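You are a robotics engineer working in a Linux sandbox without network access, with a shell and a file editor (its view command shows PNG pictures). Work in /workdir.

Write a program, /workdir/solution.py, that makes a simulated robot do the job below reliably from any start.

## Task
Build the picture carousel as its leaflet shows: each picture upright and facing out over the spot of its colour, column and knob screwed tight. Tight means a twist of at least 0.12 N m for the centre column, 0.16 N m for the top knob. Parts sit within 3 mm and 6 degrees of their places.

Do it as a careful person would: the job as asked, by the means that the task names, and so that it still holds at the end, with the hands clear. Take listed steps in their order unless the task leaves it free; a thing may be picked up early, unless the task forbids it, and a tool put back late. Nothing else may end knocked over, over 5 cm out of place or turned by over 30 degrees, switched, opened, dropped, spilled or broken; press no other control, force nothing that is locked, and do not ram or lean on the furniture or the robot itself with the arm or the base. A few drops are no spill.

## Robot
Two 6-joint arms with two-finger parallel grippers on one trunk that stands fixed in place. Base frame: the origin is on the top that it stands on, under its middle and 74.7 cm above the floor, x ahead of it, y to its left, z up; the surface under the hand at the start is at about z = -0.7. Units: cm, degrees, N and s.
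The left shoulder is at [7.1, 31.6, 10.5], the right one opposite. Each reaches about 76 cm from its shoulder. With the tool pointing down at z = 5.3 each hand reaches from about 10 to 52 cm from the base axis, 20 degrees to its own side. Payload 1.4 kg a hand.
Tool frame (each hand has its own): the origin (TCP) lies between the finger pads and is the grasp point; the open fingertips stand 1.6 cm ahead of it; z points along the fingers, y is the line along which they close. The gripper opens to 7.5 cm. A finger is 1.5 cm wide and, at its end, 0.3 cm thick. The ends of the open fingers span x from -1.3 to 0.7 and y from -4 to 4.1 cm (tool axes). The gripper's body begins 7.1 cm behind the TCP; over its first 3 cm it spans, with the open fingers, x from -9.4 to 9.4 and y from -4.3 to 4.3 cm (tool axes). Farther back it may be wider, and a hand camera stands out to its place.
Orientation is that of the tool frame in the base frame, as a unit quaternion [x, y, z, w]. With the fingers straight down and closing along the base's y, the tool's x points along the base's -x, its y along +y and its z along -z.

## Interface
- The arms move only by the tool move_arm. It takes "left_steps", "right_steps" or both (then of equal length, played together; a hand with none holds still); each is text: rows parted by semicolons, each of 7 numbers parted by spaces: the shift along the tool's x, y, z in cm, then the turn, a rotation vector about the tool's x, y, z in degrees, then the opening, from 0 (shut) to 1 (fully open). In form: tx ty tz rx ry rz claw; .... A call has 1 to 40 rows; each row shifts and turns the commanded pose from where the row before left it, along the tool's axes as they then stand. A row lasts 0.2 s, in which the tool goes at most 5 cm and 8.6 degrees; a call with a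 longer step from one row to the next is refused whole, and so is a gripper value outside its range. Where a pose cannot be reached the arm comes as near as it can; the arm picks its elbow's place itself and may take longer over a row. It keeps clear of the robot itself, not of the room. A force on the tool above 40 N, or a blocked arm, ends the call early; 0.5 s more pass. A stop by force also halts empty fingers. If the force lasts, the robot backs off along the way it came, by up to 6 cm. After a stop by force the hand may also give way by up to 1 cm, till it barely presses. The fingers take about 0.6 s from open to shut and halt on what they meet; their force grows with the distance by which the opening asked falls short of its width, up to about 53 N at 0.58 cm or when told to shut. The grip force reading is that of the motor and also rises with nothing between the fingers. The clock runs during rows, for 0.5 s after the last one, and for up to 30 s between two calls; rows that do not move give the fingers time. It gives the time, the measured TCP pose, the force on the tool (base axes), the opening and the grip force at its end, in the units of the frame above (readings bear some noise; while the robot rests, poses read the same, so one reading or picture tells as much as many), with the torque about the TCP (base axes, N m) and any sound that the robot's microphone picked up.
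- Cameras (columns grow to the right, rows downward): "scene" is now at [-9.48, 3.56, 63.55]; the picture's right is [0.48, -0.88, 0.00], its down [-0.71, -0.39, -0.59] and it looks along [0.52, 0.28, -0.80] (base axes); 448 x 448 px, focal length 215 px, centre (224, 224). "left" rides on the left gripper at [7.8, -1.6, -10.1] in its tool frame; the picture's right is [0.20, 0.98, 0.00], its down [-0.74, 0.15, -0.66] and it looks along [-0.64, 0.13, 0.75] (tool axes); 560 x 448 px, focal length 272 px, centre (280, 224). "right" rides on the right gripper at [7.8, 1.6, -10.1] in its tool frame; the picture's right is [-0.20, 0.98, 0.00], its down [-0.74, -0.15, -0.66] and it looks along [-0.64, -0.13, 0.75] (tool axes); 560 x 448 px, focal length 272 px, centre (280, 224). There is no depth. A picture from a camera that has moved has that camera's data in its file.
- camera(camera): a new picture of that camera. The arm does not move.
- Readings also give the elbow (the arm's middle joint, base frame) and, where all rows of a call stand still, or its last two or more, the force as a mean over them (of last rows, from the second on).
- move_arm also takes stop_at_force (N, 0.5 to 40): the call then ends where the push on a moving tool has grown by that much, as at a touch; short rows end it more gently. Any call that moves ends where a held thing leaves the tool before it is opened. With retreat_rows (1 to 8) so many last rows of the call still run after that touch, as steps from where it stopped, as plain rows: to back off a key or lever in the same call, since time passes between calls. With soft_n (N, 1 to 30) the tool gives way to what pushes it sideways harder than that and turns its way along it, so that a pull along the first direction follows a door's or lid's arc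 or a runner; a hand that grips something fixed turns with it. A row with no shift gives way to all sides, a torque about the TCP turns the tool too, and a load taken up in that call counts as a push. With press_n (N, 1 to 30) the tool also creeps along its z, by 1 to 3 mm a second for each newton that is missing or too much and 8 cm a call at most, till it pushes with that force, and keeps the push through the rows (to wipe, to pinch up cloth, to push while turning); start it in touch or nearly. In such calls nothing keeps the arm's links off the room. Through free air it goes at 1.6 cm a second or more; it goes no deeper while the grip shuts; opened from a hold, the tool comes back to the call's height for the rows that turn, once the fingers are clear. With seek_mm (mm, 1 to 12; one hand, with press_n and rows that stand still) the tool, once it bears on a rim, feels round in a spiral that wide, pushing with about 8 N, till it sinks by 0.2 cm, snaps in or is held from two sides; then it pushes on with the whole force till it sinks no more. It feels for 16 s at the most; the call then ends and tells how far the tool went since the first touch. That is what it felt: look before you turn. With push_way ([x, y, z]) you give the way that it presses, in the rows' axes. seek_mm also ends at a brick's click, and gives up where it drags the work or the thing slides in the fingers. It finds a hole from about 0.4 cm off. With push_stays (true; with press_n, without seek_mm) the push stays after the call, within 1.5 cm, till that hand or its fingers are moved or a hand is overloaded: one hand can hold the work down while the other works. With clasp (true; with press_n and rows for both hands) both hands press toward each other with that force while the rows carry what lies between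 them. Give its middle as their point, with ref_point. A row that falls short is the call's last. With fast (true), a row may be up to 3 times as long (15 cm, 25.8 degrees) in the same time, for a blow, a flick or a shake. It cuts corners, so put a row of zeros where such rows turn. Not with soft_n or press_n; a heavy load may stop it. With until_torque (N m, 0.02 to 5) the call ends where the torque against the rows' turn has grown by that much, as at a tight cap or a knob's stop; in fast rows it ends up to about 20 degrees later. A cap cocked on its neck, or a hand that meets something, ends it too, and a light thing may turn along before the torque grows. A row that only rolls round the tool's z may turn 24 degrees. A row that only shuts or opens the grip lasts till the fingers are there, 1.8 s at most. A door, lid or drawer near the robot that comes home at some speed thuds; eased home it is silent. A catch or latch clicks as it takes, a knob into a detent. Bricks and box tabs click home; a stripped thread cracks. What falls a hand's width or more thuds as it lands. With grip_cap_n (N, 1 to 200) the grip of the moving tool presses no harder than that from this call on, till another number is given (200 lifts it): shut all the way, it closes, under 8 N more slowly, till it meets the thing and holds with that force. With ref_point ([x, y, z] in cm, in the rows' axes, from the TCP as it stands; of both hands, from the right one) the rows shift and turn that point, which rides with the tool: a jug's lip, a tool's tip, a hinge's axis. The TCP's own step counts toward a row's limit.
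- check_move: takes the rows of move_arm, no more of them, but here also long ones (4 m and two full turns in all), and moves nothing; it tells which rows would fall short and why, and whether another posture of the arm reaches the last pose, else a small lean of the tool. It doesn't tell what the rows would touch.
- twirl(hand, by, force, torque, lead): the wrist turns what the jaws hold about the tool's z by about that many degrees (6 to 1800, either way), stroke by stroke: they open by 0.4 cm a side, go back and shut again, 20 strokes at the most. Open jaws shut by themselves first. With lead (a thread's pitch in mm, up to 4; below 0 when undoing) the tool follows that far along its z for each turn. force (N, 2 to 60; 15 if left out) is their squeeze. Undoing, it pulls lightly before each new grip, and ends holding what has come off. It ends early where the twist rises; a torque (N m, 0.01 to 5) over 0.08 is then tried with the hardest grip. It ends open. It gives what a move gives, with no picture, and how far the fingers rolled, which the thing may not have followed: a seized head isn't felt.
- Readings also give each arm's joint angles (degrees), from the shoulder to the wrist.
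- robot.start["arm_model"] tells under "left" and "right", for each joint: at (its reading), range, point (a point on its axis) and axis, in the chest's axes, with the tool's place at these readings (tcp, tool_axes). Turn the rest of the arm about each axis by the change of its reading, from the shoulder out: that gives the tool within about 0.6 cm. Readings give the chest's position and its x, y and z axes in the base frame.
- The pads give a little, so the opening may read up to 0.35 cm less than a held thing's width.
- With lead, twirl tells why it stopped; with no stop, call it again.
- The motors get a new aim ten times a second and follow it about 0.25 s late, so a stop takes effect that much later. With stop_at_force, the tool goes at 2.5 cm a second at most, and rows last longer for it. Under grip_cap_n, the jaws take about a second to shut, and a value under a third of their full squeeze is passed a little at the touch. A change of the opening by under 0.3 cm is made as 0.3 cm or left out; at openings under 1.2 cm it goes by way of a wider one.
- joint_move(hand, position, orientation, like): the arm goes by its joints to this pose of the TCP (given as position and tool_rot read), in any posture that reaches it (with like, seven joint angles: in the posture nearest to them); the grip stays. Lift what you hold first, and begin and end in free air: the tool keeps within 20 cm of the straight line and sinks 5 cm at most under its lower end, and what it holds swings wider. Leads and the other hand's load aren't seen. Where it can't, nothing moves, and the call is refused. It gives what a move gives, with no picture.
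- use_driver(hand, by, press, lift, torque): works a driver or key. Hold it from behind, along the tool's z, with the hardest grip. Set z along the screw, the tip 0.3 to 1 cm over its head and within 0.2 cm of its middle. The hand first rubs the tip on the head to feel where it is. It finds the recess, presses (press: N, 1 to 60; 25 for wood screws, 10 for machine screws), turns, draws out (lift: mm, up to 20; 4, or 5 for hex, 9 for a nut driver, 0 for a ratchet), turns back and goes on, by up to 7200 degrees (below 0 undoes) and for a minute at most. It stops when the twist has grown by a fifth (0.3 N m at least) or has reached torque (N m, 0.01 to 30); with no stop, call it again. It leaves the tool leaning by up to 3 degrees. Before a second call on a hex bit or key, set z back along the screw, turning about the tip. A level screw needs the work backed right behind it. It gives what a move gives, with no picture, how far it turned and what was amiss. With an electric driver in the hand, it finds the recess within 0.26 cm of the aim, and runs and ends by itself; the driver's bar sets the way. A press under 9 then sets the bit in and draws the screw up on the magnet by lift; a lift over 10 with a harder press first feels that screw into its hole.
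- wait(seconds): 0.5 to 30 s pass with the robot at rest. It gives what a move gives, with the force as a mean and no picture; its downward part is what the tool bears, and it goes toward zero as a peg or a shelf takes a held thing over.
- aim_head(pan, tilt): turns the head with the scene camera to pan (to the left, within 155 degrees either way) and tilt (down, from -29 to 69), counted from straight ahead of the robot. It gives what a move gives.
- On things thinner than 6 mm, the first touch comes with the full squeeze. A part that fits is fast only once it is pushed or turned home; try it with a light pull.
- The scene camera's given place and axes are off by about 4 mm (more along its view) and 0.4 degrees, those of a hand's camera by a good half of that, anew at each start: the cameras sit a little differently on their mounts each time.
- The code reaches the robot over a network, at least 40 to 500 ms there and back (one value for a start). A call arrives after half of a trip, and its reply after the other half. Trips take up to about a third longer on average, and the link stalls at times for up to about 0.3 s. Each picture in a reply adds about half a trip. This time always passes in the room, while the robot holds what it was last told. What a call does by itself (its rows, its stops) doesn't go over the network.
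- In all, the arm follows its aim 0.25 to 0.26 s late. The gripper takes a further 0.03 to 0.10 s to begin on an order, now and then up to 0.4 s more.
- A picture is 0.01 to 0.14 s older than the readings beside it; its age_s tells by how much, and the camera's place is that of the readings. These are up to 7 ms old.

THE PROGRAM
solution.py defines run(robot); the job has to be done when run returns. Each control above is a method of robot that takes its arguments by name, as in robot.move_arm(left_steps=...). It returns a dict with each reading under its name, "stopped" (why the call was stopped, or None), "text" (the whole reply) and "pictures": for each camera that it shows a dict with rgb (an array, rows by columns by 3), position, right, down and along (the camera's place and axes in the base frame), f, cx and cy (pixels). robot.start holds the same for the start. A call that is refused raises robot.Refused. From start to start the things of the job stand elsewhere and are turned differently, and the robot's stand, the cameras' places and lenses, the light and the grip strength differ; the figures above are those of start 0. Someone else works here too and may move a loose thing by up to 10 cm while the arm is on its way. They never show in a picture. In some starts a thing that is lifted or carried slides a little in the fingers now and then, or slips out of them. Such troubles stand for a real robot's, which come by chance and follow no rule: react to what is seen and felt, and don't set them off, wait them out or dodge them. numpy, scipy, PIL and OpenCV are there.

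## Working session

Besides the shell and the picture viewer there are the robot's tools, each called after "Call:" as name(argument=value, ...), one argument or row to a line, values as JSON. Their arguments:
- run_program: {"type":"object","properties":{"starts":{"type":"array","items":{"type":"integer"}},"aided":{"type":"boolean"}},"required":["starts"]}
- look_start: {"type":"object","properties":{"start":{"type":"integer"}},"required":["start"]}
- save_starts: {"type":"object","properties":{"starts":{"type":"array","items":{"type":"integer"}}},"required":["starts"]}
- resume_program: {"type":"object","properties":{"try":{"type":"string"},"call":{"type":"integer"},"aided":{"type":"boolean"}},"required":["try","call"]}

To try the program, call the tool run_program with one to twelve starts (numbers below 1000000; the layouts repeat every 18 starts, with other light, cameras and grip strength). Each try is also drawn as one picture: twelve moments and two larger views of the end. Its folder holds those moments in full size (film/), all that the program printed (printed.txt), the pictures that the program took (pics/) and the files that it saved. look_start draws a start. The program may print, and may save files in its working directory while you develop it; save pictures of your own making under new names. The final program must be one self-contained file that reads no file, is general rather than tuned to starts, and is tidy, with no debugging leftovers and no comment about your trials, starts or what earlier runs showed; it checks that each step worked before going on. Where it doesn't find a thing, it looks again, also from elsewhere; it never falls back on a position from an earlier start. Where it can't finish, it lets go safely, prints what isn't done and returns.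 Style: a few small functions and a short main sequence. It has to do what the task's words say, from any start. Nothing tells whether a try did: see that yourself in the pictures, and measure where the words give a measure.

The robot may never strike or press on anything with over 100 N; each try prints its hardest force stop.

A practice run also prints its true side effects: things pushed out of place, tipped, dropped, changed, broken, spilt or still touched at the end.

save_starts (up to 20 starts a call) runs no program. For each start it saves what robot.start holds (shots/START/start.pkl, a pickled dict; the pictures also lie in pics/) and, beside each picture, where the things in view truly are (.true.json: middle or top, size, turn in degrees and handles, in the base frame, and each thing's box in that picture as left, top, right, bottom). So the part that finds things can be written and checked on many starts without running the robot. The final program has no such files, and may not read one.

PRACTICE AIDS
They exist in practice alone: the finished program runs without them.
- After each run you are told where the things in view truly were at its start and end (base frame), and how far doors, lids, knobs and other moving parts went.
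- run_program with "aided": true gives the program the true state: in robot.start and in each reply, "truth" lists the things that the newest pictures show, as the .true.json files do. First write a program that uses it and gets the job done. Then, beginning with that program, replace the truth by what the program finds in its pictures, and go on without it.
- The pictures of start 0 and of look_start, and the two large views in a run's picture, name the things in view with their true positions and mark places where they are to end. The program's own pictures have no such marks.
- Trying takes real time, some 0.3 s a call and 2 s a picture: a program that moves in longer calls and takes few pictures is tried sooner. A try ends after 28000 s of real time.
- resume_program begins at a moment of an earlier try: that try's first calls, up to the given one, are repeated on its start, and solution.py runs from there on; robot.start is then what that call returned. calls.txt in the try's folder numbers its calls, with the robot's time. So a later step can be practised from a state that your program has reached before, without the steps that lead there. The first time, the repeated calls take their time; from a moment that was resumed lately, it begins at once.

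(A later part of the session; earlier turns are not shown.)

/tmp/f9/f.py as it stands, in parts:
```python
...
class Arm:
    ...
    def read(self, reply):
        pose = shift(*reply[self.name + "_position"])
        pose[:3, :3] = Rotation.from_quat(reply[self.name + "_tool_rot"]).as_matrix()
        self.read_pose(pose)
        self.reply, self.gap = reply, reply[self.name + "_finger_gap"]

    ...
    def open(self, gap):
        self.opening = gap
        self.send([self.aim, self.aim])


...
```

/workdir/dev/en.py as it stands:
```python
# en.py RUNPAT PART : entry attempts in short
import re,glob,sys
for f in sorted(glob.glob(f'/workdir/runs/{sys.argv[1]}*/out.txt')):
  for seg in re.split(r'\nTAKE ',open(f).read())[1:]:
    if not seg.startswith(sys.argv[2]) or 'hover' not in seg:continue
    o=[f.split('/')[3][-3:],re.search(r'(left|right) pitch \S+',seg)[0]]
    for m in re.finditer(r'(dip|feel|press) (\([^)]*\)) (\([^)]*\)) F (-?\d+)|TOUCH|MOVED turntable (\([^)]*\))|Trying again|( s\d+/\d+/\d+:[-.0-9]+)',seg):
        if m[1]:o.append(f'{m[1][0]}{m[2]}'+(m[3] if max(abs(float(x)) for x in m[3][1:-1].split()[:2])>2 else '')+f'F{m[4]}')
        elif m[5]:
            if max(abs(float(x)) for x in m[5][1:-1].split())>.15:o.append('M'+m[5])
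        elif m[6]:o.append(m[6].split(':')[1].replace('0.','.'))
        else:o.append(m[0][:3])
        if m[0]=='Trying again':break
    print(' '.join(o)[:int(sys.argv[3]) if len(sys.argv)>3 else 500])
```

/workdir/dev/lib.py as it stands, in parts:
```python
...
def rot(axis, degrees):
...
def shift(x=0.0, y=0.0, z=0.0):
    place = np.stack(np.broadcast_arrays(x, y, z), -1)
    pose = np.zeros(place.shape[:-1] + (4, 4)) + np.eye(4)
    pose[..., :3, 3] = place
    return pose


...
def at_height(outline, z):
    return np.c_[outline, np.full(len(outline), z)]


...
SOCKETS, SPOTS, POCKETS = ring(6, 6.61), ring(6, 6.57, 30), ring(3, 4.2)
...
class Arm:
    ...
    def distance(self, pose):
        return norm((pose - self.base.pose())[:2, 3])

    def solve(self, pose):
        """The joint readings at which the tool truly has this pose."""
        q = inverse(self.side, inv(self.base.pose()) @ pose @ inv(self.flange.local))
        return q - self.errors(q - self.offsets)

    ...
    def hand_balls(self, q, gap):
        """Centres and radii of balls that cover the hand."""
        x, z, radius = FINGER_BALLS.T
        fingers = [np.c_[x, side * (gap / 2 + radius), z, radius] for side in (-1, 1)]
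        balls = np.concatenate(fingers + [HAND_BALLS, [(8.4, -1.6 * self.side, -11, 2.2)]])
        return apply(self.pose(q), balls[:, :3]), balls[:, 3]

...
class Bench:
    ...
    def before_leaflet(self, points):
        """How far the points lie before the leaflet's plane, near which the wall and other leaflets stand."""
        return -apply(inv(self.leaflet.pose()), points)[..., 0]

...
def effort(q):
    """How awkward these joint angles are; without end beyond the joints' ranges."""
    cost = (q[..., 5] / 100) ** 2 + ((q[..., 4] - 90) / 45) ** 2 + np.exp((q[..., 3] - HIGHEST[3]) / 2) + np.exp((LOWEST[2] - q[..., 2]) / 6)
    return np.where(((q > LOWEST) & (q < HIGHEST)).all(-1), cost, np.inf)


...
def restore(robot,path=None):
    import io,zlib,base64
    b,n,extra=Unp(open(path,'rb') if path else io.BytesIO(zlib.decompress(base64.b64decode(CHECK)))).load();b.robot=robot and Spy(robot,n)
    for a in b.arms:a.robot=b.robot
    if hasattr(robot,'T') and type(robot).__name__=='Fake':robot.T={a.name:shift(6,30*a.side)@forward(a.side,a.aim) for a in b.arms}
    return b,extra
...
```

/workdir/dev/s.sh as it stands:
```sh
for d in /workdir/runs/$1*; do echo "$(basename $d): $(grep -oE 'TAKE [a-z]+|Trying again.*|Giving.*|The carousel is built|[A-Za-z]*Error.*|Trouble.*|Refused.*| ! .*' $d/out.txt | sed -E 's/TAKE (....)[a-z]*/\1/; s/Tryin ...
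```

Call:
run_program(
  starts=[145,146,147,150,151,152,154,157,158,159,160,176],
  aided=true,
)

```text
start 145: the program ran to its end; ended at 1515 s after 978 calls; force stops 0; side effects: none; picture: runs/038_start145/film.png
truly, at the start (base frame, cm): carousel foot middle [35.1, 10.1, 1.4], turned -65.0 degrees; nylon glide middle [44.6, -7.9, 0.9], turned 85.0 degrees; nylon glide middle [44.3, -11.5, 0.9], turned 85.0 degrees; turntable middle [30.6, 32.6, 2.2], turned -10.0 degrees; grooved post middle [47.9, 31.2, 5.7], turned -66.0 degrees; grooved post middle [47.3, 26.5, 5.7], turned -66.0 degrees; grooved post middle [46.8, 21.7, 5.7], turned -66.0 degrees; grooved post middle [52.6, 30.7, 5.7], turned -66.0 degrees; grooved post middle [52.1, 25.9, 5.7], turned -66.0 degrees; grooved post middle [51.6, 21.2, 5.7], turned -66.0 degrees; small red picture middle [29.3, -16.2, 4.6], turned -96.0 degrees; small yellow picture middle [24.2, -6.7, 4.6], turned -96.0 degrees; small green picture middle [36.5, -8.1, 4.6], turned -96.0 degrees; small blue picture middle [23.2, -15.5, 4.6], turned -96.0 degrees; small orange picture middle [35.5, -16.9, 4.6], turned -96.0 degrees; small purple picture middle [30.3, -7.4, 4.6], turned -96.0 degrees
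truly, at the end (base frame, cm): turntable middle [35.2, 10.1, 4.4], turned -105.0 degrees; grooved post middle [36.9, 16.5, 8.1], turned -43.0 degrees; grooved post middle [41.6, 11.8, 8.2], turned -105.0 degrees; grooved post middle [28.8, 8.4, 8.2], turned -45.0 degrees; grooved post middle [33.5, 3.7, 8.2], turned -105.0 degrees; grooved post middle [30.5, 14.8, 8.1], turned -106.0 degrees; small orange picture middle [29.7, 11.5, 8.3], turned -105.0 degrees; small purple picture middle [31.1, 6.1, 8.3], turned -44.0 degrees; carousel roof middle [35.2, 10.1, 13.7], turned -105.0 degrees; brass collar middle [35.2, 10.1, 15.0], turned 111.0 degrees; top knob middle [35.2, 10.1, 16.5], turned 16.0 degrees

start 146: the program ran to its end; ended at 1633 s after 927 calls; force stops 0; side effects: none; picture: runs/038_start146/film.png
truly, at the start (base frame, cm): carousel foot middle [23.8, 17.2, 1.3], turned -122.0 degrees; turntable middle [24.8, 35.8, 2.1], turned -89.0 degrees; grooved post middle [38.7, 40.8, 5.6], turned -63.0 degrees; grooved post middle [38.5, 36.0, 5.6], turned -63.0 degrees; grooved post middle [38.2, 31.3, 5.6], turned -63.0 degrees; grooved post middle [43.5, 40.6, 5.6], turned -63.0 degrees; grooved post middle [43.3, 35.8, 5.6], turned -63.0 degrees; grooved post middle [43.0, 31.0, 5.6], turned -63.0 degrees; small red picture middle [22.8, -7.5, 4.5], turned -93.0 degrees; small yellow picture middle [17.1, 1.6, 4.5], turned -93.0 degrees; small green picture middle [29.5, 0.9, 4.5], turned -93.0 degrees; small blue picture middle [16.6, -7.1, 4.5], turned -93.0 degrees; small orange picture middle [29.0, -7.9, 4.5], turned -93.0 degrees; small purple picture middle [23.3, 1.3, 4.5], turned -93.0 degrees; carousel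 roof middle [27.8, 59.2, 0.7], turned -3.0 degrees; brass collar middle [39.0, -7.1, 0.7], turned 88.0 degrees
truly, at the end (base frame, cm): turntable middle [23.8, 17.2, 4.4], turned 157.0 degrees; grooved post middle [23.0, 23.8, 8.1], turned -24.0 degrees; grooved post middle [29.1, 21.2, 8.1], turned -82.0 degrees; grooved post middle [18.5, 13.3, 8.1], turned -143.0 degrees; grooved post middle [17.7, 19.8, 8.1], turned -83.0 degrees; grooved post middle [24.6, 10.7, 8.1], turned -83.0 degrees; small red picture middle [18.2, 16.6, 8.2], turned -83.0 degrees; small yellow picture middle [21.6, 12.0, 8.2], turned -23.0 degrees; small orange picture middle [25.9, 22.4, 8.2], turned 157.0 degrees; carousel roof middle [23.8, 17.2, 13.6], turned 157.0 degrees; brass collar middle [23.7, 17.2, 14.9], turned 6.0 degrees; top knob middle [23.8, 17.2, 16.4], turned -106.0 degrees

start 147: the program ran to its end; ended at 1759 s after 1051 calls; force stops 0; side effects: none; picture: runs/038_start147/film.png
truly, at the start (base frame, cm): carousel foot middle [18.8, 9.0, 1.3], turned -30.0 degrees; nylon glide middle [43.5, -7.7, 0.8], turned 83.0 degrees; turntable middle [30.2, 31.3, 2.1], turned -95.0 degrees; grooved post middle [43.3, 35.8, 5.6], turned -61.0 degrees; grooved post middle [43.2, 31.0, 5.6], turned -61.0 degrees; grooved post middle [43.0, 26.2, 5.6], turned -61.0 degrees; grooved post middle [48.1, 35.7, 5.6], turned -61.0 degrees; grooved post middle [48.0, 30.9, 5.6], turned -61.0 degrees; grooved post middle [47.8, 26.1, 5.6], turned -61.0 degrees; small red picture middle [29.0, -13.1, 4.6], turned -91.0 degrees; small yellow picture middle [23.0, -4.2, 4.6], turned -91.0 degrees; small green picture middle [35.4, -4.4, 4.6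], turned -91.0 degrees; small blue picture middle [22.8, -12.9, 4.6], turned -91.0 degrees; small orange picture middle [35.2, -13.2, 4.6], turned -91.0 degrees; small purple picture middle [29.2, -4.3, 4.6], turned -91.0 degrees; carousel roof middle [28.3, 53.7, 0.8], turned 168.0 degrees
truly, at the end (base frame, cm): turntable middle [18.8, 9.0, 4.4], turned -133.0 degrees; grooved post middle [23.3, 13.8, 8.1], turned -73.0 degrees; grooved post middle [12.3, 10.5, 8.1], turned -73.0 degrees; grooved post middle [14.2, 4.2, 8.1], turned -133.0 degrees; grooved post middle [16.8, 15.3, 8.1], turned -133.0 degrees; small blue picture middle [20.0, 14.5, 8.2], turned 167.0 degrees; small orange picture middle [14.6, 12.8, 8.2], turned -133.0 degrees; small purple picture middle [13.3, 7.3, 8.2], turned -73.0 degrees; carousel roof middle [18.7, 9.0, 13.6], turned 47.0 degrees; centre column middle [18.8, 9.0, 10.9], turned -178.0 degrees; top knob middle [18.8, 9.0, 16.4], turned 9.0 degrees

start 150: the program ran to its end; ended at 1690 s after 951 calls; force stops 0; side effects: none; picture: runs/038_start150/film.png
truly, at the start (base frame, cm): carousel foot middle [38.7, 10.0, 0.9], turned -147.0 degrees; nylon glide middle [43.8, -8.0, 0.4], turned 85.0 degrees; nylon glide middle [43.5, -11.6, 0.4], turned 85.0 degrees; nylon glide middle [43.2, -15.2, 0.4], turned 85.0 degrees; turntable middle [22.9, 31.0, 1.7], turned -166.0 degrees; grooved post middle [45.3, 31.8, 5.2], turned -65.0 degrees; grooved post middle [44.9, 27.0, 5.2], turned -65.0 degrees; grooved post middle [44.5, 22.2, 5.2], turned -65.0 degrees; grooved post middle [50.1, 31.4, 5.2], turned -65.0 degrees; grooved post middle [49.7, 26.6, 5.2], turned -65.0 degrees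; grooved post middle [49.3, 21.8, 5.2], turned -65.0 degrees; small red picture middle [28.2, -16.2, 4.1], turned -95.0 degrees; small yellow picture middle [22.8, -6.9, 4.1], turned -95.0 degrees; small green picture middle [35.1, -7.9, 4.1], turned -95.0 degrees; small blue picture middle [22.0, -15.7, 4.1], turned -95.0 degrees; small orange picture middle [34.4, -16.7, 4.1], turned -95.0 degrees
truly, at the end (base frame, cm): turntable middle [38.7, 10.0, 4.0], turned -174.0 degrees; grooved post middle [41.4, 16.0, 7.7], turned 66.0 degrees; grooved post middle [34.9, 15.3, 7.7], turned 127.0 degrees; grooved post middle [32.2, 9.3, 7.7], turned 66.0 degrees; grooved post middle [36.0, 4.0, 7.7], turned 126.0 degrees; grooved post middle [45.3, 10.7, 7.7], turned 6.0 degrees; small red picture middle [34.1, 6.7, 7.8], turned -54.0 degrees; small orange picture middle [38.1, 15.6, 7.8], turned -174.0 degrees; small purple picture middle [33.6, 12.4, 7.8], turned -114.0 degrees; carousel roof middle [38.7, 10.0, 13.2], turned 6.0 degrees; brass collar middle [38.7, 10.0, 14.5], turned 45.0 degrees; top knob middle [38.7, 10.0, 16.0], turned -35.0 degrees

start 151: the program ran to its end; ended at 1831 s after 912 calls; force stops 0; side effects: none; picture: runs/038_start151/film.png
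truly, at the start (base frame, cm): carousel foot middle [23.2, -2.4, 1.1], turned 8.0 degrees; nylon glide middle [41.3, -10.5, 0.6], turned 81.0 degrees; nylon glide middle [40.7, -14.0, 0.6], turned 81.0 degrees; nylon glide middle [40.1, -17.6, 0.6], turned 81.0 degrees; turntable middle [24.8, 19.0, 1.9], turned 146.0 degrees; grooved post middle [44.7, 20.0, 5.4], turned -67.0 degrees; grooved post middle [44.2, 15.2, 5.4], turned -67.0 degrees; grooved post middle [43.6, 10.4, 5.4], turned -67.0 degrees; grooved post middle [49.5, 19.4, 5.4], turned -67.0 degrees; grooved post middle [49.0, 14.6, 5.4], turned -67.0 degrees; grooved post middle [48.4, 9.9, 5.4], turned -67.0 degrees; small red picture middle [26.1, -27.4, 4.3], turned -97.0 degrees; small yellow picture middle [20.9, -17.9, 4.3], turned -97.0 degrees; small green picture middle [33.2, -19.4, 4.3], turned -97.0 degrees; small blue picture middle [19.9, -26.7, 4.3], turned -97.0 degrees; small orange picture middle [32.2, -28.1, 4.3], turned -97.0 degrees
truly, at the end (base frame, cm): turntable middle [23.2, -2.4, 4.2], turned 119.0 degrees; grooved post middle [26.5, 3.3, 7.9], turned 59.0 degrees; grooved post middle [29.8, -2.5, 7.9], turned -1.0 degrees; grooved post middle [19.9, 3.3, 7.9], turned -1.0 degrees; grooved post middle [16.6, -2.3, 7.9], turned 60.0 degrees; grooved post middle [19.8, -8.1, 7.9], turned 0.0 degrees; small red picture middle [18.3, 0.4, 8.0], turned -121.0 degrees; small yellow picture middle [18.3, -5.2, 8.0], turned -60.0 degrees; carousel roof middle [23.2, -2.4, 13.4], turned -61.0 degrees; centre column middle [23.2, -2.4, 10.7], turned -105.0 degrees; top knob middle [23.2, -2.4, 16.2], turned -56.0 degrees

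start 152: the program ran to its end; ended at 1698 s after 1026 calls; force stops 0; side effects: none; picture: runs/038_start152/film.png
truly, at the start (base frame, cm): carousel foot middle [23.1, 11.8, 1.1], turned 70.0 degrees; nylon glide middle [37.7, -11.0, 0.6], turned 82.0 degrees; turntable middle [26.2, 34.6, 1.9], turned -80.0 degrees; grooved post middle [40.8, 34.9, 5.4], turned -65.0 degrees; grooved post middle [40.4, 30.2, 5.4], turned -65.0 degrees; grooved post middle [40.0, 25.4, 5.4], turned -65.0 degrees; grooved post middle [45.6, 34.5, 5.4], turned -65.0 degrees; grooved post middle [45.2, 29.7, 5.4], turned -65.0 degrees; grooved post middle [44.7, 25.0, 5.4], turned -65.0 degrees; small red picture middle [23.6, -13.0, 4.3], turned -95.0 degrees; small yellow picture middle [18.1, -3.7, 4.3], turned -95.0 degrees; small green picture middle [30.5, -4.7, 4.3], turned -95.0 degrees; small blue picture middle [17.4, -12.5, 4.3], turned -95.0 degrees; small orange picture middle [29.7, -13.5, 4.3], turned -95.0 degrees; small purple picture middle [24.3, -4.2, 4.3], turned -95.0 degrees; carousel roof middle [25.8, 59.2, 0.5], turned -65.0 degrees
truly, at the end (base frame, cm): turntable middle [23.2, 11.8, 4.2], turned -126.0 degrees; grooved post middle [29.7, 11.2, 7.9], turned -6.0 degrees; grooved post middle [20.4, 17.8, 7.9], turned -6.0 degrees; grooved post middle [27.0, 17.2, 7.9], turned 54.0 degrees; grooved post middle [19.3, 6.5, 7.9], turned -6.0 degrees; grooved post middle [16.6, 12.5, 7.9], turned 55.0 degrees; small blue picture middle [23.8, 17.5, 8.0], turned 174.0 degrees; small orange picture middle [18.5, 15.1, 8.0], turned -126.0 degrees; small purple picture middle [18.0, 9.6, 8.0], turned -65.0 degrees; carousel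 roof middle [23.2, 11.8, 13.4], turned 175.0 degrees; brass collar middle [23.2, 11.8, 14.7], turned 97.0 degrees; top knob middle [23.2, 11.8, 16.2], turned -50.0 degrees

start 154: the program ran to its end; ended at 1765 s after 984 calls; force stops 0; side effects: none; picture: runs/038_start154/film.png
truly, at the start (base frame, cm): carousel foot middle [19.8, -3.1, 1.0], turned -66.0 degrees; nylon glide middle [45.4, -14.7, 0.5], turned 86.0 degrees; nylon glide middle [45.1, -18.3, 0.5], turned 86.0 degrees; nylon glide middle [44.9, -21.9, 0.5], turned 86.0 degrees; turntable middle [29.0, 19.2, 1.8], turned 13.0 degrees; grooved post middle [44.7, 22.1, 5.3], turned -60.0 degrees; grooved post middle [44.6, 17.3, 5.3], turned -60.0 degrees; grooved post middle [44.6, 12.5, 5.3], turned -60.0 degrees; grooved post middle [49.5, 22.0, 5.3], turned -60.0 degrees; grooved post middle [49.4, 17.2, 5.3], turned -60.0 degrees; grooved post middle [49.4, 12.4, 5.3], turned -60.0 degrees; small red picture middle [31.2, -27.0, 4.3], turned -90.0 degrees; small yellow picture middle [25.1, -18.2, 4.3], turned -90.0 degrees; small green picture middle [37.5, -18.3, 4.3], turned -90.0 degrees; small blue picture middle [25.0, -27.0, 4.3], turned -90.0 degrees; small orange picture middle [37.4, -27.1, 4.3], turned -90.0 degrees
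truly, at the end (base frame, cm): turntable middle [19.8, -3.0, 4.1], turned 106.0 degrees; grooved post middle [13.4, -1.4, 7.8], turned 165.0 degrees; grooved post middle [15.2, -7.8, 7.8], turned 105.0 degrees; grooved post middle [18.0, 3.3, 7.8], turned 107.0 degrees; grooved post middle [24.4, 1.7, 7.8], turned 45.0 degrees; grooved post middle [26.2, -4.6, 7.8], turned 106.0 degrees; small red picture middle [15.8, 0.9, 7.9], turned -134.0 degrees; small yellow picture middle [14.3, -4.6, 7.9], turned -74.0 degrees; carousel roof middle [19.8, -3.0, 13.3], turned -74.0 degrees; brass collar middle [19.8, -3.0, 14.7], turned 33.0 degrees; centre column middle [19.8, -3.0, 10.6], turned -31.0 degrees; top knob middle [19.8, -3.0, 16.1], turned -58.0 degrees

start 157: the program ran to its end; ended at 1816 s after 971 calls; force stops 0; side effects: none; picture: runs/038_start157/film.png
truly, at the start (base frame, cm): carousel foot middle [28.6, 7.5, 0.8], turned 36.0 degrees; nylon glide middle [46.9, -8.6, 0.3], turned 84.0 degrees; nylon glide middle [46.5, -12.2, 0.3], turned 84.0 degrees; nylon glide middle [46.1, -15.7, 0.3], turned 84.0 degrees; turntable middle [29.5, 27.1, 1.6], turned -96.0 degrees; grooved post middle [47.2, 31.1, 5.1], turned -64.0 degrees; grooved post middle [46.9, 26.4, 5.1], turned -64.0 degrees; grooved post middle [46.6, 21.6, 5.1], turned -64.0 degrees; grooved post middle [52.0, 30.8, 5.1], turned -64.0 degrees; grooved post middle [51.7, 26.0, 5.1], turned -64.0 degrees; grooved post middle [51.4, 21.2, 5.1], turned -64.0 degrees; small red picture middle [30.8, -17.1, 4.0], turned -94.0 degrees; small yellow picture middle [25.3, -7.9, 4.0], turned -94.0 degrees; small green picture middle [37.6, -8.7, 4.0],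 turned -94.0 degrees; small blue picture middle [24.7, -16.6, 4.0], turned -94.0 degrees; small orange picture middle [37.0, -17.5, 4.0], turned -94.0 degrees
truly, at the end (base frame, cm): turntable middle [28.7, 7.5, 3.8], turned 164.0 degrees; grooved post middle [35.1, 5.7, 7.6], turned -16.0 degrees; grooved post middle [33.4, 12.1, 7.6], turned -75.0 degrees; grooved post middle [27.1, 13.9, 7.6], turned -16.0 degrees; grooved post middle [22.4, 9.3, 7.6], turned -76.0 degrees; grooved post middle [24.0, 2.9, 7.6], turned -16.0 degrees; small red picture middle [23.2, 6.1, 7.7], turned -76.0 degrees; small orange picture middle [30.2, 13.0, 7.7], turned 164.0 degrees; small purple picture middle [24.8, 11.6, 7.7], turned -135.0 degrees; carousel roof middle [28.7, 7.5, 13.1], turned -75.0 degrees; brass collar middle [28.7, 7.5, 14.4], turned 51.0 degrees; top knob middle [28.7, 7.5, 15.9], turned -120.0 degrees

start 158: the program ran to its end; ended at 2267 s after 1217 calls; force stops 0; side effects: none; picture: runs/038_start158/film.png
truly, at the start (base frame, cm): carousel foot middle [22.2, -20.5, 1.2], turned -7.0 degrees; nylon glide middle [47.1, -31.0, 0.6], turned 86.0 degrees; nylon glide middle [46.8, -34.6, 0.6], turned 86.0 degrees; nylon glide middle [46.5, -38.2, 0.6], turned 86.0 degrees; turntable middle [22.1, -0.3, 1.9], turned -90.0 degrees; grooved post middle [42.0, 6.1, 5.5], turned -55.0 degrees; grooved post middle [42.3, 1.4, 5.5], turned -55.0 degrees; grooved post middle [42.7, -3.4, 5.5], turned -55.0 degrees; grooved post middle [46.7, 6.5, 5.5], turned -55.0 degrees; grooved post middle [47.1, 1.7, 5.5], turned -55.0 degrees; grooved post middle [47.5, -3.0, 5.5], turned -55.0 degrees; small red picture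 middle [32.9, -44.0, 4.4], turned -85.0 degrees; small yellow picture middle [26.0, -35.7, 4.4], turned -85.0 degrees; small green picture middle [38.3, -34.7, 4.4], turned -85.0 degrees; small orange picture middle [39.0, -43.5, 4.4], turned -85.0 degrees; small purple picture middle [32.1, -35.2, 4.4], turned -85.0 degrees
truly, at the end (base frame, cm): turntable middle [22.2, -20.5, 4.2], turned -90.0 degrees; grooved post middle [27.9, -17.2, 7.9], turned 30.0 degrees; grooved post middle [27.9, -23.8, 7.9], turned 90.0 degrees; grooved post middle [22.2, -13.9, 7.9], turned -30.0 degrees; grooved post middle [16.5, -17.2, 7.9], turned 30.0 degrees; grooved post middle [16.5, -23.8, 7.9], turned 90.0 degrees; small red picture middle [25.1, -25.3, 8.1], turned 30.0 degrees; small yellow picture middle [27.9, -20.5, 8.1], turned 90.0 degrees; small green picture middle [25.1, -15.6, 8.1], turned 150.0 degrees; small blue picture middle [19.3, -15.6, 8.1], turned -150.0 degrees; small orange picture middle [16.5, -20.6, 8.1], turned -90.0 degrees; small purple picture middle [19.4, -25.4, 8.1], turned -30.0 degrees; carousel roof middle [22.2, -20.4, 13.5], turned 150.0 degrees; centre column middle [22.2, -20.5, 10.8], turned -81.0 degrees; top knob middle [22.2, -20.5, 16.3], turned -75.0 degrees

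start 159: the simulator could not run this start; take another

start 160: the program ran to its end; ended at 1547 s after 981 calls; force stops 0; side effects: none; picture: runs/038_start160/film.png
truly, at the start (base frame, cm): carousel foot middle [26.0, -6.4, 1.2], turned 144.0 degrees; nylon glide middle [42.6, -14.1, 0.7], turned 105.0 degrees; nylon glide middle [43.5, -17.6, 0.7], turned 105.0 degrees; nylon glide middle [44.4, -21.1, 0.7], turned 105.0 degrees; turntable middle [16.8, 14.5, 2.0], turned 32.0 degrees; grooved post middle [39.2, 22.5, 5.5], turned -54.0 degrees; grooved post middle [39.7, 17.8, 5.5], turned -54.0 degrees; grooved post middle [40.2, 13.0, 5.5], turned -54.0 degrees; grooved post middle [44.0, 23.0, 5.5], turned -54.0 degrees; grooved post middle [44.5, 18.3, 5.5], turned -54.0 degrees; grooved post middle [45.0, 13.5, 5.5], turned -54.0 degrees; small red picture middle [31.2, -27.7, 4.4], turned -84.0 degrees; small yellow picture middle [24.1, -19.6, 4.4], turned -84.0 degrees; small green picture middle [36.5, -18.3, 4.4], turned -84.0 degrees; small blue picture middle [25.0, -28.4, 4.4], turned -84.0 degrees; small orange picture middle [37.3, -27.1, 4.4], turned -84.0 degrees
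truly, at the end (base frame, cm): turntable middle [26.0, -6.4, 4.2], turned 176.0 degrees; grooved post middle [22.4, -11.9, 7.9], turned 116.0 degrees; grooved post middle [19.5, -6.0, 7.9], turned 175.0 degrees; grooved post middle [23.1, -0.5, 7.9], turned 117.0 degrees; grooved post middle [29.7, -0.9, 7.9], turned 176.0 degrees; small red picture middle [21.0, -9.0, 8.1], turned -64.0 degrees; small orange picture middle [26.4, -0.7, 8.1], turned 176.0 degrees; small purple picture middle [21.3, -3.2, 8.1], turned -124.0 degrees; carousel roof middle [26.0, -6.4, 13.5], turned 116.0 degrees; centre column middle [26.0, -6.4, 10.8], turned 27.0 degrees; top knob middle [26.0, -6.4, 16.3], turned 33.0 degrees; yellow t-shirt middle [21.7, 75.9, 2.1], its own corners (two of the hem, then the upper outer ends) [[19.8, 77.9, -0.1], [15.2, 81.9, 0.0], [17.1, 83.0, 0.1], [27.7, 72.0, -0.2]], the middle of its top edge [21.2, 87.8, -0.1], 26% lying open

start 176: the program ran to its end; ended at 2232 s after 1212 calls; force stops 0; side effects: none; picture: runs/038_start176/film.png
truly, at the start (base frame, cm): carousel foot middle [22.2, -20.5, 1.3], turned -7.0 degrees; nylon glide middle [47.1, -31.0, 0.8], turned 86.0 degrees; nylon glide middle [46.8, -34.6, 0.8], turned 86.0 degrees; nylon glide middle [46.5, -38.2, 0.8], turned 86.0 degrees; turntable middle [22.1, -0.3, 2.1], turned -90.0 degrees; grooved post middle [42.0, 6.1, 5.6], turned -55.0 degrees; grooved post middle [42.3, 1.4, 5.6], turned -55.0 degrees; grooved post middle [42.7, -3.4, 5.6], turned -55.0 degrees; grooved post middle [46.7, 6.5, 5.6], turned -55.0 degrees; grooved post middle [47.1, 1.7, 5.6], turned -55.0 degrees; grooved post middle [47.5, -3.0, 5.6], turned -55.0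 degrees; small red picture middle [32.9, -44.0, 4.5], turned -85.0 degrees; small yellow picture middle [26.0, -35.7, 4.5], turned -85.0 degrees; small green picture middle [38.3, -34.7, 4.5], turned -85.0 degrees; small orange picture middle [39.0, -43.5, 4.5], turned -85.0 degrees; small purple picture middle [32.1, -35.2, 4.5], turned -85.0 degrees
truly, at the end (base frame, cm): turntable middle [22.2, -20.5, 4.4], turned -58.0 degrees; grooved post middle [18.7, -14.9, 8.1], turned 2.0 degrees; grooved post middle [15.6, -20.7, 8.1], turned 62.0 degrees; small red picture middle [27.3, -23.2, 8.2], turned 62.0 degrees; small yellow picture middle [27.0, -17.5, 8.2], turned 122.0 degrees; small green picture middle [22.1, -14.8, 8.2], turned -178.0 degrees; small blue picture middle [17.2, -17.8, 8.2], turned -118.0 degrees; small orange picture middle [17.4, -23.6, 8.2], turned -58.0 degrees; small purple picture middle [22.5, -26.1, 8.2], turned 2.0 degrees; carousel roof middle [22.2, -20.5, 13.6], turned -178.0 degrees; brass collar middle [22.2, -20.5, 14.9], turned 130.0 degrees; centre column middle [22.2, -20.5, 10.9], turned -49.0 degrees; top knob middle [22.2, -20.5, 16.4], turned 16.0 degrees
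```

```bash
cd /workdir; sh dev/s.sh 038 | sed -E 's/colu pict/cP/g'
```

```text
038_start145: 3 glid turn 2 colu 6 post cP cP cP cP cP cP roof coll 2 knob The carousel is built 
038_start146: 3 glid turn 2 colu 6 post cP cP cP cP cP cP roof coll knob The carousel is built 
038_start147: 3 glid turn 2 colu 6 post cP cP cP cP cP cP roof coll 2 knob The carousel is built 
038_start150: 3 glid turn colu 6 post 2 cP cP cP cP cP cP roof coll 2 knob The carousel is built 
038_start151: 3 glid turn colu 6 post 2 cP cP cP cP cP cP roof coll knob The carousel is built 
038_start152: 3 glid turn colu 6 post ~ picture rack is not where it was. 2 pict cP cP cP cP roof coll ~ collar has slipped. coll 2 knob The carousel is built 
038_start154: 3 glid turn 2 colu 6 post cP cP cP cP cP cP roof coll knob The carousel is built 
038_start157: 3 glid turn 2 colu 6 post cP cP cP cP 2 colu 2 pict roof coll 2 knob The carousel is built 
038_start158: 3 glid turn 2 colu 6 post cP cP cP cP cP cP roof coll knob The carousel is built 
038_start160: 3 glid turn 2 colu 6 post cP 2 cP cP cP cP cP roof coll knob The carousel is built 
038_start176: 3 glid turn 2 colu 6 post cP cP cP cP cP cP roof coll knob The carousel is built 
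```

View /workdir/runs/038_start158/film.png

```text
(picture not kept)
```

```bash
cd /workdir; cat > dev/tq.py <<'E'
import re,sys,glob
for d in sorted(glob.glob(f'/workdir/runs/{sys.argv[1]}*/out.txt')):
    s=open(d).read(); o=[]
    for seg in s.split('\nTAKE ')[1:]:
        st=re.findall(r' s(\d+)/(\d+)/(-?\d+):(-?[\d.]+)',seg)
        if st: o.append(f"{seg[:4]} n{len(st)} deg{sum(int(x[0])-1 for x in st)*7.5:.0f} base {sorted(float(x[3]) for x in st[1:6])[len(st[1:6])//2] if len(st)>1 else 0:.2f} last "+' '.join(f"{x[2]}N:{x[3]}" for x in st[-3:])+' '+''.join(x[0] for x in re.findall(r'FAST (\w+)',seg)))
    print(d.split('/')[3][9:],' | '.join(o))
E
python3 dev/tq.py 038; cat > dev/at.py <<'E'
import re,sys,glob
# attempts (number of hovers) for each part
for d in sorted(glob.glob(f'/workdir/runs/{sys.argv[1]}*/out.txt')):
    s=open(d).read(); o=[];last=None
    for seg in s.split('\nTAKE ')[1:]:
        n=seg.count(' hover ')
        if n: o.append((' '+seg[:4]+' ' if seg[:4]!=last else '')+str(n)+('*' if 'Trying' in seg else ''));last=seg[:4]
    print(d.split('/')[3][9:],''.join(o), 'maxF',max(map(int,re.findall(r' F (-?\d+)',s))))
E
python3 dev/at.py 038
```

```text
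145 colu n9 deg1545 base 0.04 last 22N:0.03 24N:0.03 22N:0.27  | knob n17 deg1740 base 0.06 last 26N:0.06 26N:0.05 26N:0.32 T
146 colu n9 deg1552 base 0.08 last 22N:0.06 23N:0.07 24N:0.29  | knob n15 deg1920 base 0.08 last 22N:0.07 21N:0.18 24N:0.38 T
147 colu n7 deg1462 base 0.07 last 22N:0.08 21N:0.06 22N:0.28  | knob n17 deg1852 base 0.08 last 26N:0.07 25N:0.04 25N:0.34 T
150 colu n9 deg1552 base 0.07 last 20N:0.07 21N:0.09 20N:0.3  | knob n15 deg1830 base 0.06 last 26N:0.06 27N:0.15 26N:0.35 T
151 colu n9 deg1552 base 0.10 last 22N:0.02 21N:0.08 22N:0.33  | knob n13 deg1890 base 0.10 last 24N:0.12 26N:0.1 25N:0.4 T
152 colu n9 deg1538 base 0.03 last 24N:0.02 25N:0.04 25N:0.29  | knob n17 deg1860 base 0.02 last 26N:0.04 26N:0.0 26N:0.3 T
154 colu n9 deg1530 base 0.02 last 22N:0.01 22N:0.02 23N:0.28  | knob n16 deg1868 base 0.05 last 24N:0.04 24N:0.17 27N:0.37 FT
157 colu n9 deg1552 base 0.05 last 22N:0.03 21N:0.06 21N:0.28  | knob n15 deg2025 base 0.06 last 25N:0.04 24N:0.17 27N:0.37 T
158 colu n33 deg1478 base 0.09 last 21N:0.11 23N:0.19 23N:0.3  | knob n22 deg2145 base 0.05 last 26N:0.06 25N:0.19 28N:0.34 T
160 colu n12 deg1568 base 0.05 last 24N:0.05 23N:0.17 24N:0.29  | knob n17 deg1988 base 0.05 last 25N:0.07 25N:0.06 24N:0.37 T
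176 colu n17 deg1485 base 0.06 last 23N:0.12 23N:0.07 21N:0.33  | knob n21 deg1762 base 0.04 last 25N:0.02 26N:0.07 25N:0.36 T
145  glid 111 turn 1 colu 2 post 111111 pict 131211 roof 1 coll 1 knob 11 maxF 8
146  glid 111 turn 1 colu 2 post 111311 pict 211121 roof 1 coll 1 knob 1 maxF 7
147  glid 111 turn 1 colu 2 post 111121 pict 111111 roof 1 coll 3 knob 11 maxF 10
150  glid 111 turn 1 colu 2 post 111111 pict 111112 roof 1 coll 1 knob 11 maxF 7
151  glid 111 turn 1 colu 2 post 111111 pict 111111 roof 1 coll 2 knob 1 maxF 8
152  glid 111 turn 1 colu 2 post 111111* pict 211211 roof 1 coll 1*2 knob 11 maxF 12
154  glid 111 turn 1 colu 2 post 111113 pict 111121 roof 1 coll 2 knob 2 maxF 8
157  glid 111 turn 1 colu 2 post 111112 pict 211131 roof 1 coll 3 knob 11 maxF 8
158  glid 111 turn 1 colu 2 post 121111 pict 231311 roof 1 coll 2 knob 1 maxF 9
160  glid 111 turn 1 colu 2 post 121111 pict 211112 roof 1 coll 2 knob 1 maxF 8
176  glid 131 turn 1 colu 2 post 111251 pict 212151 roof 1 coll 1 knob 1 maxF 9
```

```bash
cd /workdir; python3 dev/en.py 038 collar 330
```

```text
145 right pitch 30 d(.04 .18 -1.19)F-2 p(-.16 -.10 -1.39)F3
146 left pitch 10 d(-.06 .02 -1.40)(2 4 -5)F1 p(.03 .07 -1.46)F1
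147 right pitch 15 d(.01 .01 .12)F4 TOU d(.05 .10 -.02)F3 TOU d(-.07 .04 -1.40)F-1 f(-.07 .04 -1.40)F-1 p(-.11 -.02 -1.56)F3
150 right pitch 30 d(.06 .09 -1.44)F1 p(.06 .11 -1.58)F6
151 right pitch 10 d(.09 .07 -.02)F4 TOU d(.03 .01 -1.49)(-1 3 2)F1 p(-.01 .04 -1.56)F3
152 right pitch 25 d(-.04 .28 -1.59)F1 Try
152 left pitch 25 d(.12 -.33 .09)F5 TOU d(.02 .01 -1.12)F-1 p(-.08 .06 -1.52)F1
154 right pitch 10 d(.12 .05 .07)F6 TOU d(-.10 .07 -1.39)(-1 3 -5)F0 p(-.11 -.07 -1.48)F2
157 right pitch 20 d(.15 .17 -.01)F1 TOU d(.14 .06 -.05)F4 TOU d(.18 .12 -.06)F2 TOU f(.06 .04 -.77)F-4 p(-.17 -.07 -1.51)F3
158 right pitch 15 d(.18 -.02 .09)F8 TOU d(-.01 -.02 -1.16)(1 5 3)F-1 p(-.21 -.14 -1.51)F0
160 right pitch 15 d(.09 .03 -.01)F5 TOU d(.06 .14 -1.32)(0 3 3)F1 p(.03 .10 -1.61)F0
176 right pitch 15 d(.20 -.01 -1.21)(1 5 0)F0 p(.03 -.03 -1.47)F0
```

```bash
cd /workdir; awk '/TAKE collar/{f=1} /TAKE knob/{f=0} f' runs/038_start152/out.txt | cut -c1-260; awk '/TAKE collar/{f=1} /TAKE knob/{f=0} f' runs/038_start147/out.txt | cut -c1-260 | tail -n 14; for r in runs/038*; do echo $(awk '/TAKE collar/{f=1} /TAKE knob/{f=0} f' $r/out.txt | grep -B1 hover | grep -oE "ERR \([^)]*\)|dip \([^)]*\)" | tr '\n' ' '); done
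```

```text
TAKE collar t=1312.4 call=796 right pitch 25 [26, 9, 122, 27, 91, 4]
  #220 tray 0.58 (.1 -.1 .2 -.0 -.6 .5), collar 0.83  m1.7 m3.1 m1.8 m1.3 m0.3
  #221 tray 0.55 , collar 0.83  m1.2 m0.4
  #222 tray 0.56 , collar 0.77  m0.2
  #223 tray 0.53 , collar 0.74  pad 0.67 (.00 .04) MOVED brass collar (.1 .0 .0) 10 tilt 1 gap 1.92
  #224 collar 0.89 (.5 .3 -.3 -.2 -.3 .2)
  #225 turntable 0.79 , collar 0.93  ERR (.08 .05 -.03) z 17.2 tilt 3 0
  #226 turntable 0.79 , collar 0.93  ERR (.08 .04 -.04) z 17.2 tilt 3 0 m4.9 m1.7 m0.8
  #227 turntable 0.74 , collar 0.93  ERR (.01 .02 -.08) z 15.0 tilt 1 0 m0.6
   hover (-.12 -.01 .97) (1 -1 -6) F 1 dip (-.04 .28 -1.59) (-2 2 -6) F 1 (-.04 .28 -1.59) (-.04 .28 -1.59)
  #228 collar 0.44 NO Trying again, since the collar has slipped.
 PUTBACK SYNC True (.0 .7 -1.3 .3 .1 .1)
  #229 picture rack 0.70 (-.4 .2 1.0 .0 -.1 -.4), turntable 0.57 (-.0 .0 -.4 -.1 .1 -.4), post rack 0.81 , tray 0.80 
TAKE collar t=1374.1 call=834 left pitch 25 [55, 53, 51, 53, 91, 2]
  #230 tray 0.62 (.4 .0 .0 -.3 -.4 -.7), collar 0.92  m7.6 m0.5 m0.6
  #231 tray 0.65 , collar 0.92  m0.7
  #232 tray 0.62 , collar 0.91  pad 0.48 (-.02 -.05) gap 2.04
  #233 collar 0.93 
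  #234 turntable 0.71 (.1 .4 -.1 .4 -.1 .5), collar 0.89  ERR (-.18 .04 .06) z 17.3 tilt 8 0
  #235 turntable 0.74 , collar 0.88  ERR (-.15 .02 .05) z 17.3 tilt 8 0 m1.3 m1.6 m0.7
  #236 turntable 0.76 , collar 0.88  ERR (-.08 -.00 .08) z 14.7 tilt 2 0 m0.7
   hover (-.09 .09 .83) (-2 -1 -1) F -1 dip (.12 -.33 .09) (0 0 -1) F 5 (.12 -.33 .09) (.12 -.33 .09) TOUCH (.12 -.33 -.00)
  #237 turntable 0.76 , collar 0.84  ERR (-.04 .05 .03) z 15.5 tilt 4 0 m2.5 m2.0 m1.2 m1.4 m0.8
  #238 turntable 0.75 , collar 0.84  ERR (-.01 .02 -.00) z 15.1 tilt 3 0 m0.9
   hover (-.21 .31 1.15) (-2 -2 0) F -1 dip (.02 .01 -1.12) (2 2 1) F -1 (.02 .01 -1.12) (.02 .01 -1.12)
  #239 collar 0.73  (-.05 .04 -1.18) SEEN -1.18
   press (-.08 .06 -1.52) (1 1 0) F 1 (-.08 .06 -.02)
  #240 turntable 0.70 , collar 0.69  (.01 .03 -.13) ERR (.02 .03 -.08) z 12.4 tilt 0 0 DEV (.01 .03 -.13 -.33 -.34 -.00)
SAVE c872 call 872 t 1437.8
 SYNC True (.5 1.6 -3.1 1.1 .0 .1)
  #232 turntable 0.80 , collar 0.88  ERR (-.13 -.36 .25) z 16.4 tilt 5 0
  #233 turntable 0.81 , collar 0.91  ERR (-.12 -.33 .23) z 16.4 tilt 5 0 m3.5 m1.4 m0.3
  #234 turntable 0.82 , collar 0.82  ERR (-.12 -.31 .17) z 14.4 tilt 2 0 m0.3
   hover (-.07 -.06 .62) (1 -1 2) F 0 dip (.01 .01 .12) (0 -0 2) F 4 (.01 .01 .12) (.01 .01 .12) TOUCH (.01 .01 .00)
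  #235 turntable 0.80 , collar 0.87  ERR (-.13 -.23 .16) z 14.6 tilt 2 0 m0.5
   hover (-.08 -.06 .81) (1 -2 2) F 2 dip (.05 .10 -.02) (0 -1 2) F 3 (.05 .10 -.02) (.05 .10 -.02) TOUCH (.05 .10 -.00)
  #236 turntable 0.78 , collar 0.84  ERR (-.09 -.24 .02) z 14.8 tilt 2 0 m1.2 m0.6
  #237 turntable 0.79 , collar 0.92  ERR (-.08 -.15 .08) z 15.0 tilt 2 0 m0.5
   hover (-.20 -.13 1.13) (1 -2 2) F 2 dip (-.07 .04 -1.40) (-1 1 2) F -1 (-.07 .04 -1.40) (-.07 .04 -1.40) feel (-.07 .04 -1.40) (-1 1 2) F -1 (-.07 .04 -1.40)
  #238 collar 0.62  (-.06 -.04 -1.38) SEEN -1.38
   press (-.11 -.02 -1.56) (-1 1 0) F 3 (-.11 -.02 -.06)
  #239 turntable 0.78 (.1 .0 .3 .4 -.1 -.1), collar 0.76  (-.02 -.00 -.00) ERR (-.01 -.13 .05) z 12.4 tilt 0 0 DEV (-.02 -.00 -.00 .26 -.73 -.03)
SAVE c900 call 900 t 1514.9

ERR (.02 .04 -.11) dip (.04 .18 -1.19)
ERR (-.09 .05 .09) dip (-.06 .02 -1.40)
ERR (-.12 -.31 .17) dip (.01 .01 .12) ERR (-.13 -.23 .16) dip (.05 .10 -.02) ERR (-.08 -.15 .08) dip (-.07 .04 -1.40)
ERR (.04 .03 .03) dip (.06 .09 -1.44)
ERR (-.11 -.12 .12) dip (.09 .07 -.02) ERR (.00 -.08 .07) dip (.03 .01 -1.49)
ERR (.01 .02 -.08) dip (-.04 .28 -1.59) ERR (-.08 -.00 .08) dip (.12 -.33 .09) ERR (-.01 .02 -.00) dip (.02 .01 -1.12)
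ERR (-.11 -.17 .17) dip (.12 .05 .07) ERR (-.05 -.11 .11) dip (-.10 .07 -1.39)
ERR (-.17 -.18 .00) dip (.15 .17 -.01) ERR (-.08 -.07 -.06) dip (.14 .06 -.05) ERR (-.09 -.10 -.04) dip (.18 .12 -.06)
ERR (-.17 .03 .05) dip (.18 -.02 .09) ERR (-.11 .02 .02) dip (-.01 -.02 -1.16)
ERR (-.14 -.07 .04) dip (.09 .03 -.01) ERR (-.04 -.08 -.04) dip (.06 .14 -1.32)
ERR (.03 .01 -.05) dip (.20 -.01 -1.21)
```

```bash
cd /workdir/dev; ls /tmp/f9/*.pkl | tr '\n' ' '; python3 - <<'E'
from lib import *
import glob
b,_=restore(None,'/tmp/f9/cal.pkl')
arm=b.arms[0]; part=b.roof
print(arm.base.pose()[:3,3], b.leaflet.pose()[:3,3], b.before_leaflet(np.array([p.pose()[:3,3] for p in b.posts+[b.roof,b.column]])))
holes=part.pose()@shift(*at_height(SOCKETS,0.6).T)
hole=min(holes,key=arm.distance); print(arm.distance(hole))
hd=np.degrees(np.arctan2(*(hole-arm.base.pose())[1::-1,3]))
for roll in (0,-30,30,60,-60,90):
  for pitch in (40,45,50,55,60):
    pose=shift(*hole[:3,3])@rot('z',hd)@rot('y',180-pitch)@rot('z',roll)@shift(-0.7,0,-1.55)
    q=arm.solve(pose)
    c,r=arm.hand_balls(q,0)
    print(roll,pitch,q.round(),effort(q).round(2),(c[:,2]-r)[np.r_[4:17,21:len(r)]].min().round(2))
E
```

```text
/tmp/f9/c118.pkl /tmp/f9/c144.pkl /tmp/f9/c206.pkl /tmp/f9/c246.pkl /tmp/f9/c272.pkl /tmp/f9/c304.pkl /tmp/f9/c330.pkl /tmp/f9/c356.pkl /tmp/f9/c382.pkl /tmp/f9/c428.pkl /tmp/f9/c470.pkl /tmp/f9/c512.pkl /tmp/f9/c554.pkl /tmp/f9/c596.pkl /tmp/f9/c638.pkl /tmp/f9/c66.pkl /tmp/f9/c92.pkl /tmp/f9/cal.pkl [ 6. 30.  0.] [63.93 16.72  0.03] [ 8.91  9.03  9.14  4.74  4.86  4.97 30.34 15.69]
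67.182998156845
0 40 [-34.  76.  13.  50.  90.  -0.] inf 1.66
0 45 [-34.  77.  13.  44.  90.  -0.] inf 1.7
0 50 [-34.  64.  41.  23.  90.  -0.] 0.08 0.57
0 55 [-34.  59.  56.  10.  90.  -0.] 0.01 -0.71
0 60 [-34.  55.  66.  -2.  90.  -0.] 0.0 -2.0
-30 40 [-36.  77.  13.  49.  89.  28.] inf 1.61
-30 45 [-36.  77.  13.  43.  89.  28.] inf 1.96
-30 50 [-37.  63.  45.  21.  88.  28.] 0.12 1.81
-30 55 [-37.  58.  58.   8.  88.  28.] 0.09 0.79
-30 60 [-37.  55.  68.  -4.  88.  28.] 0.08 -0.41
30 40 [-31.  77.  13.  49.  92. -28.] inf 1.61
30 45 [-31.  77.  13.  43.  92. -28.] inf 1.96
30 50 [-31.  63.  45.  21.  92. -29.] 0.12 0.74
30 55 [-31.  58.  58.   8.  93. -29.] 0.09 -0.52
30 60 [-31.  55.  68.  -4.  93. -29.] 0.09 -1.8
60 40 [-30.  78.  13.  48.  93. -57.] inf 1.76
60 45 [-29.  66.  40.  29.  94. -57.] 0.43 1.73
60 50 [-29.  60.  55.  15.  94. -57.] 0.35 1.56
60 55 [-29.  57.  65.   3.  94. -58.] 0.34 1.31
60 60 [-29.  55.  72.  -8.  95. -58.] 0.35 0.14
-60 40 [-38.  77.  13.  48.  88.  56.] inf 1.77
-60 45 [-38.  65.  40.  29.  87.  57.] 0.42 1.73
-60 50 [-39.  60.  55.  15.  87.  57.] 0.34 1.56
-60 55 [-39.  57.  65.   3.  86.  57.] 0.33 1.37
-60 60 [-39.  55.  72.  -8.  86.  57.] 0.34 1.17
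90 40 [-29.  65.  42.  33.  94. -86.] 0.83 1.73
90 45 [-29.  60.  55.  19.  94. -87.] 0.77 1.54
90 50 [-29.  57.  65.   7.  95. -87.] 0.77 1.35
90 55 [-28.  55.  73.  -4.  95. -87.] 0.77 1.15
90 60 [-28.  55.  78. -14.  95. -88.] 0.78 0.87
```

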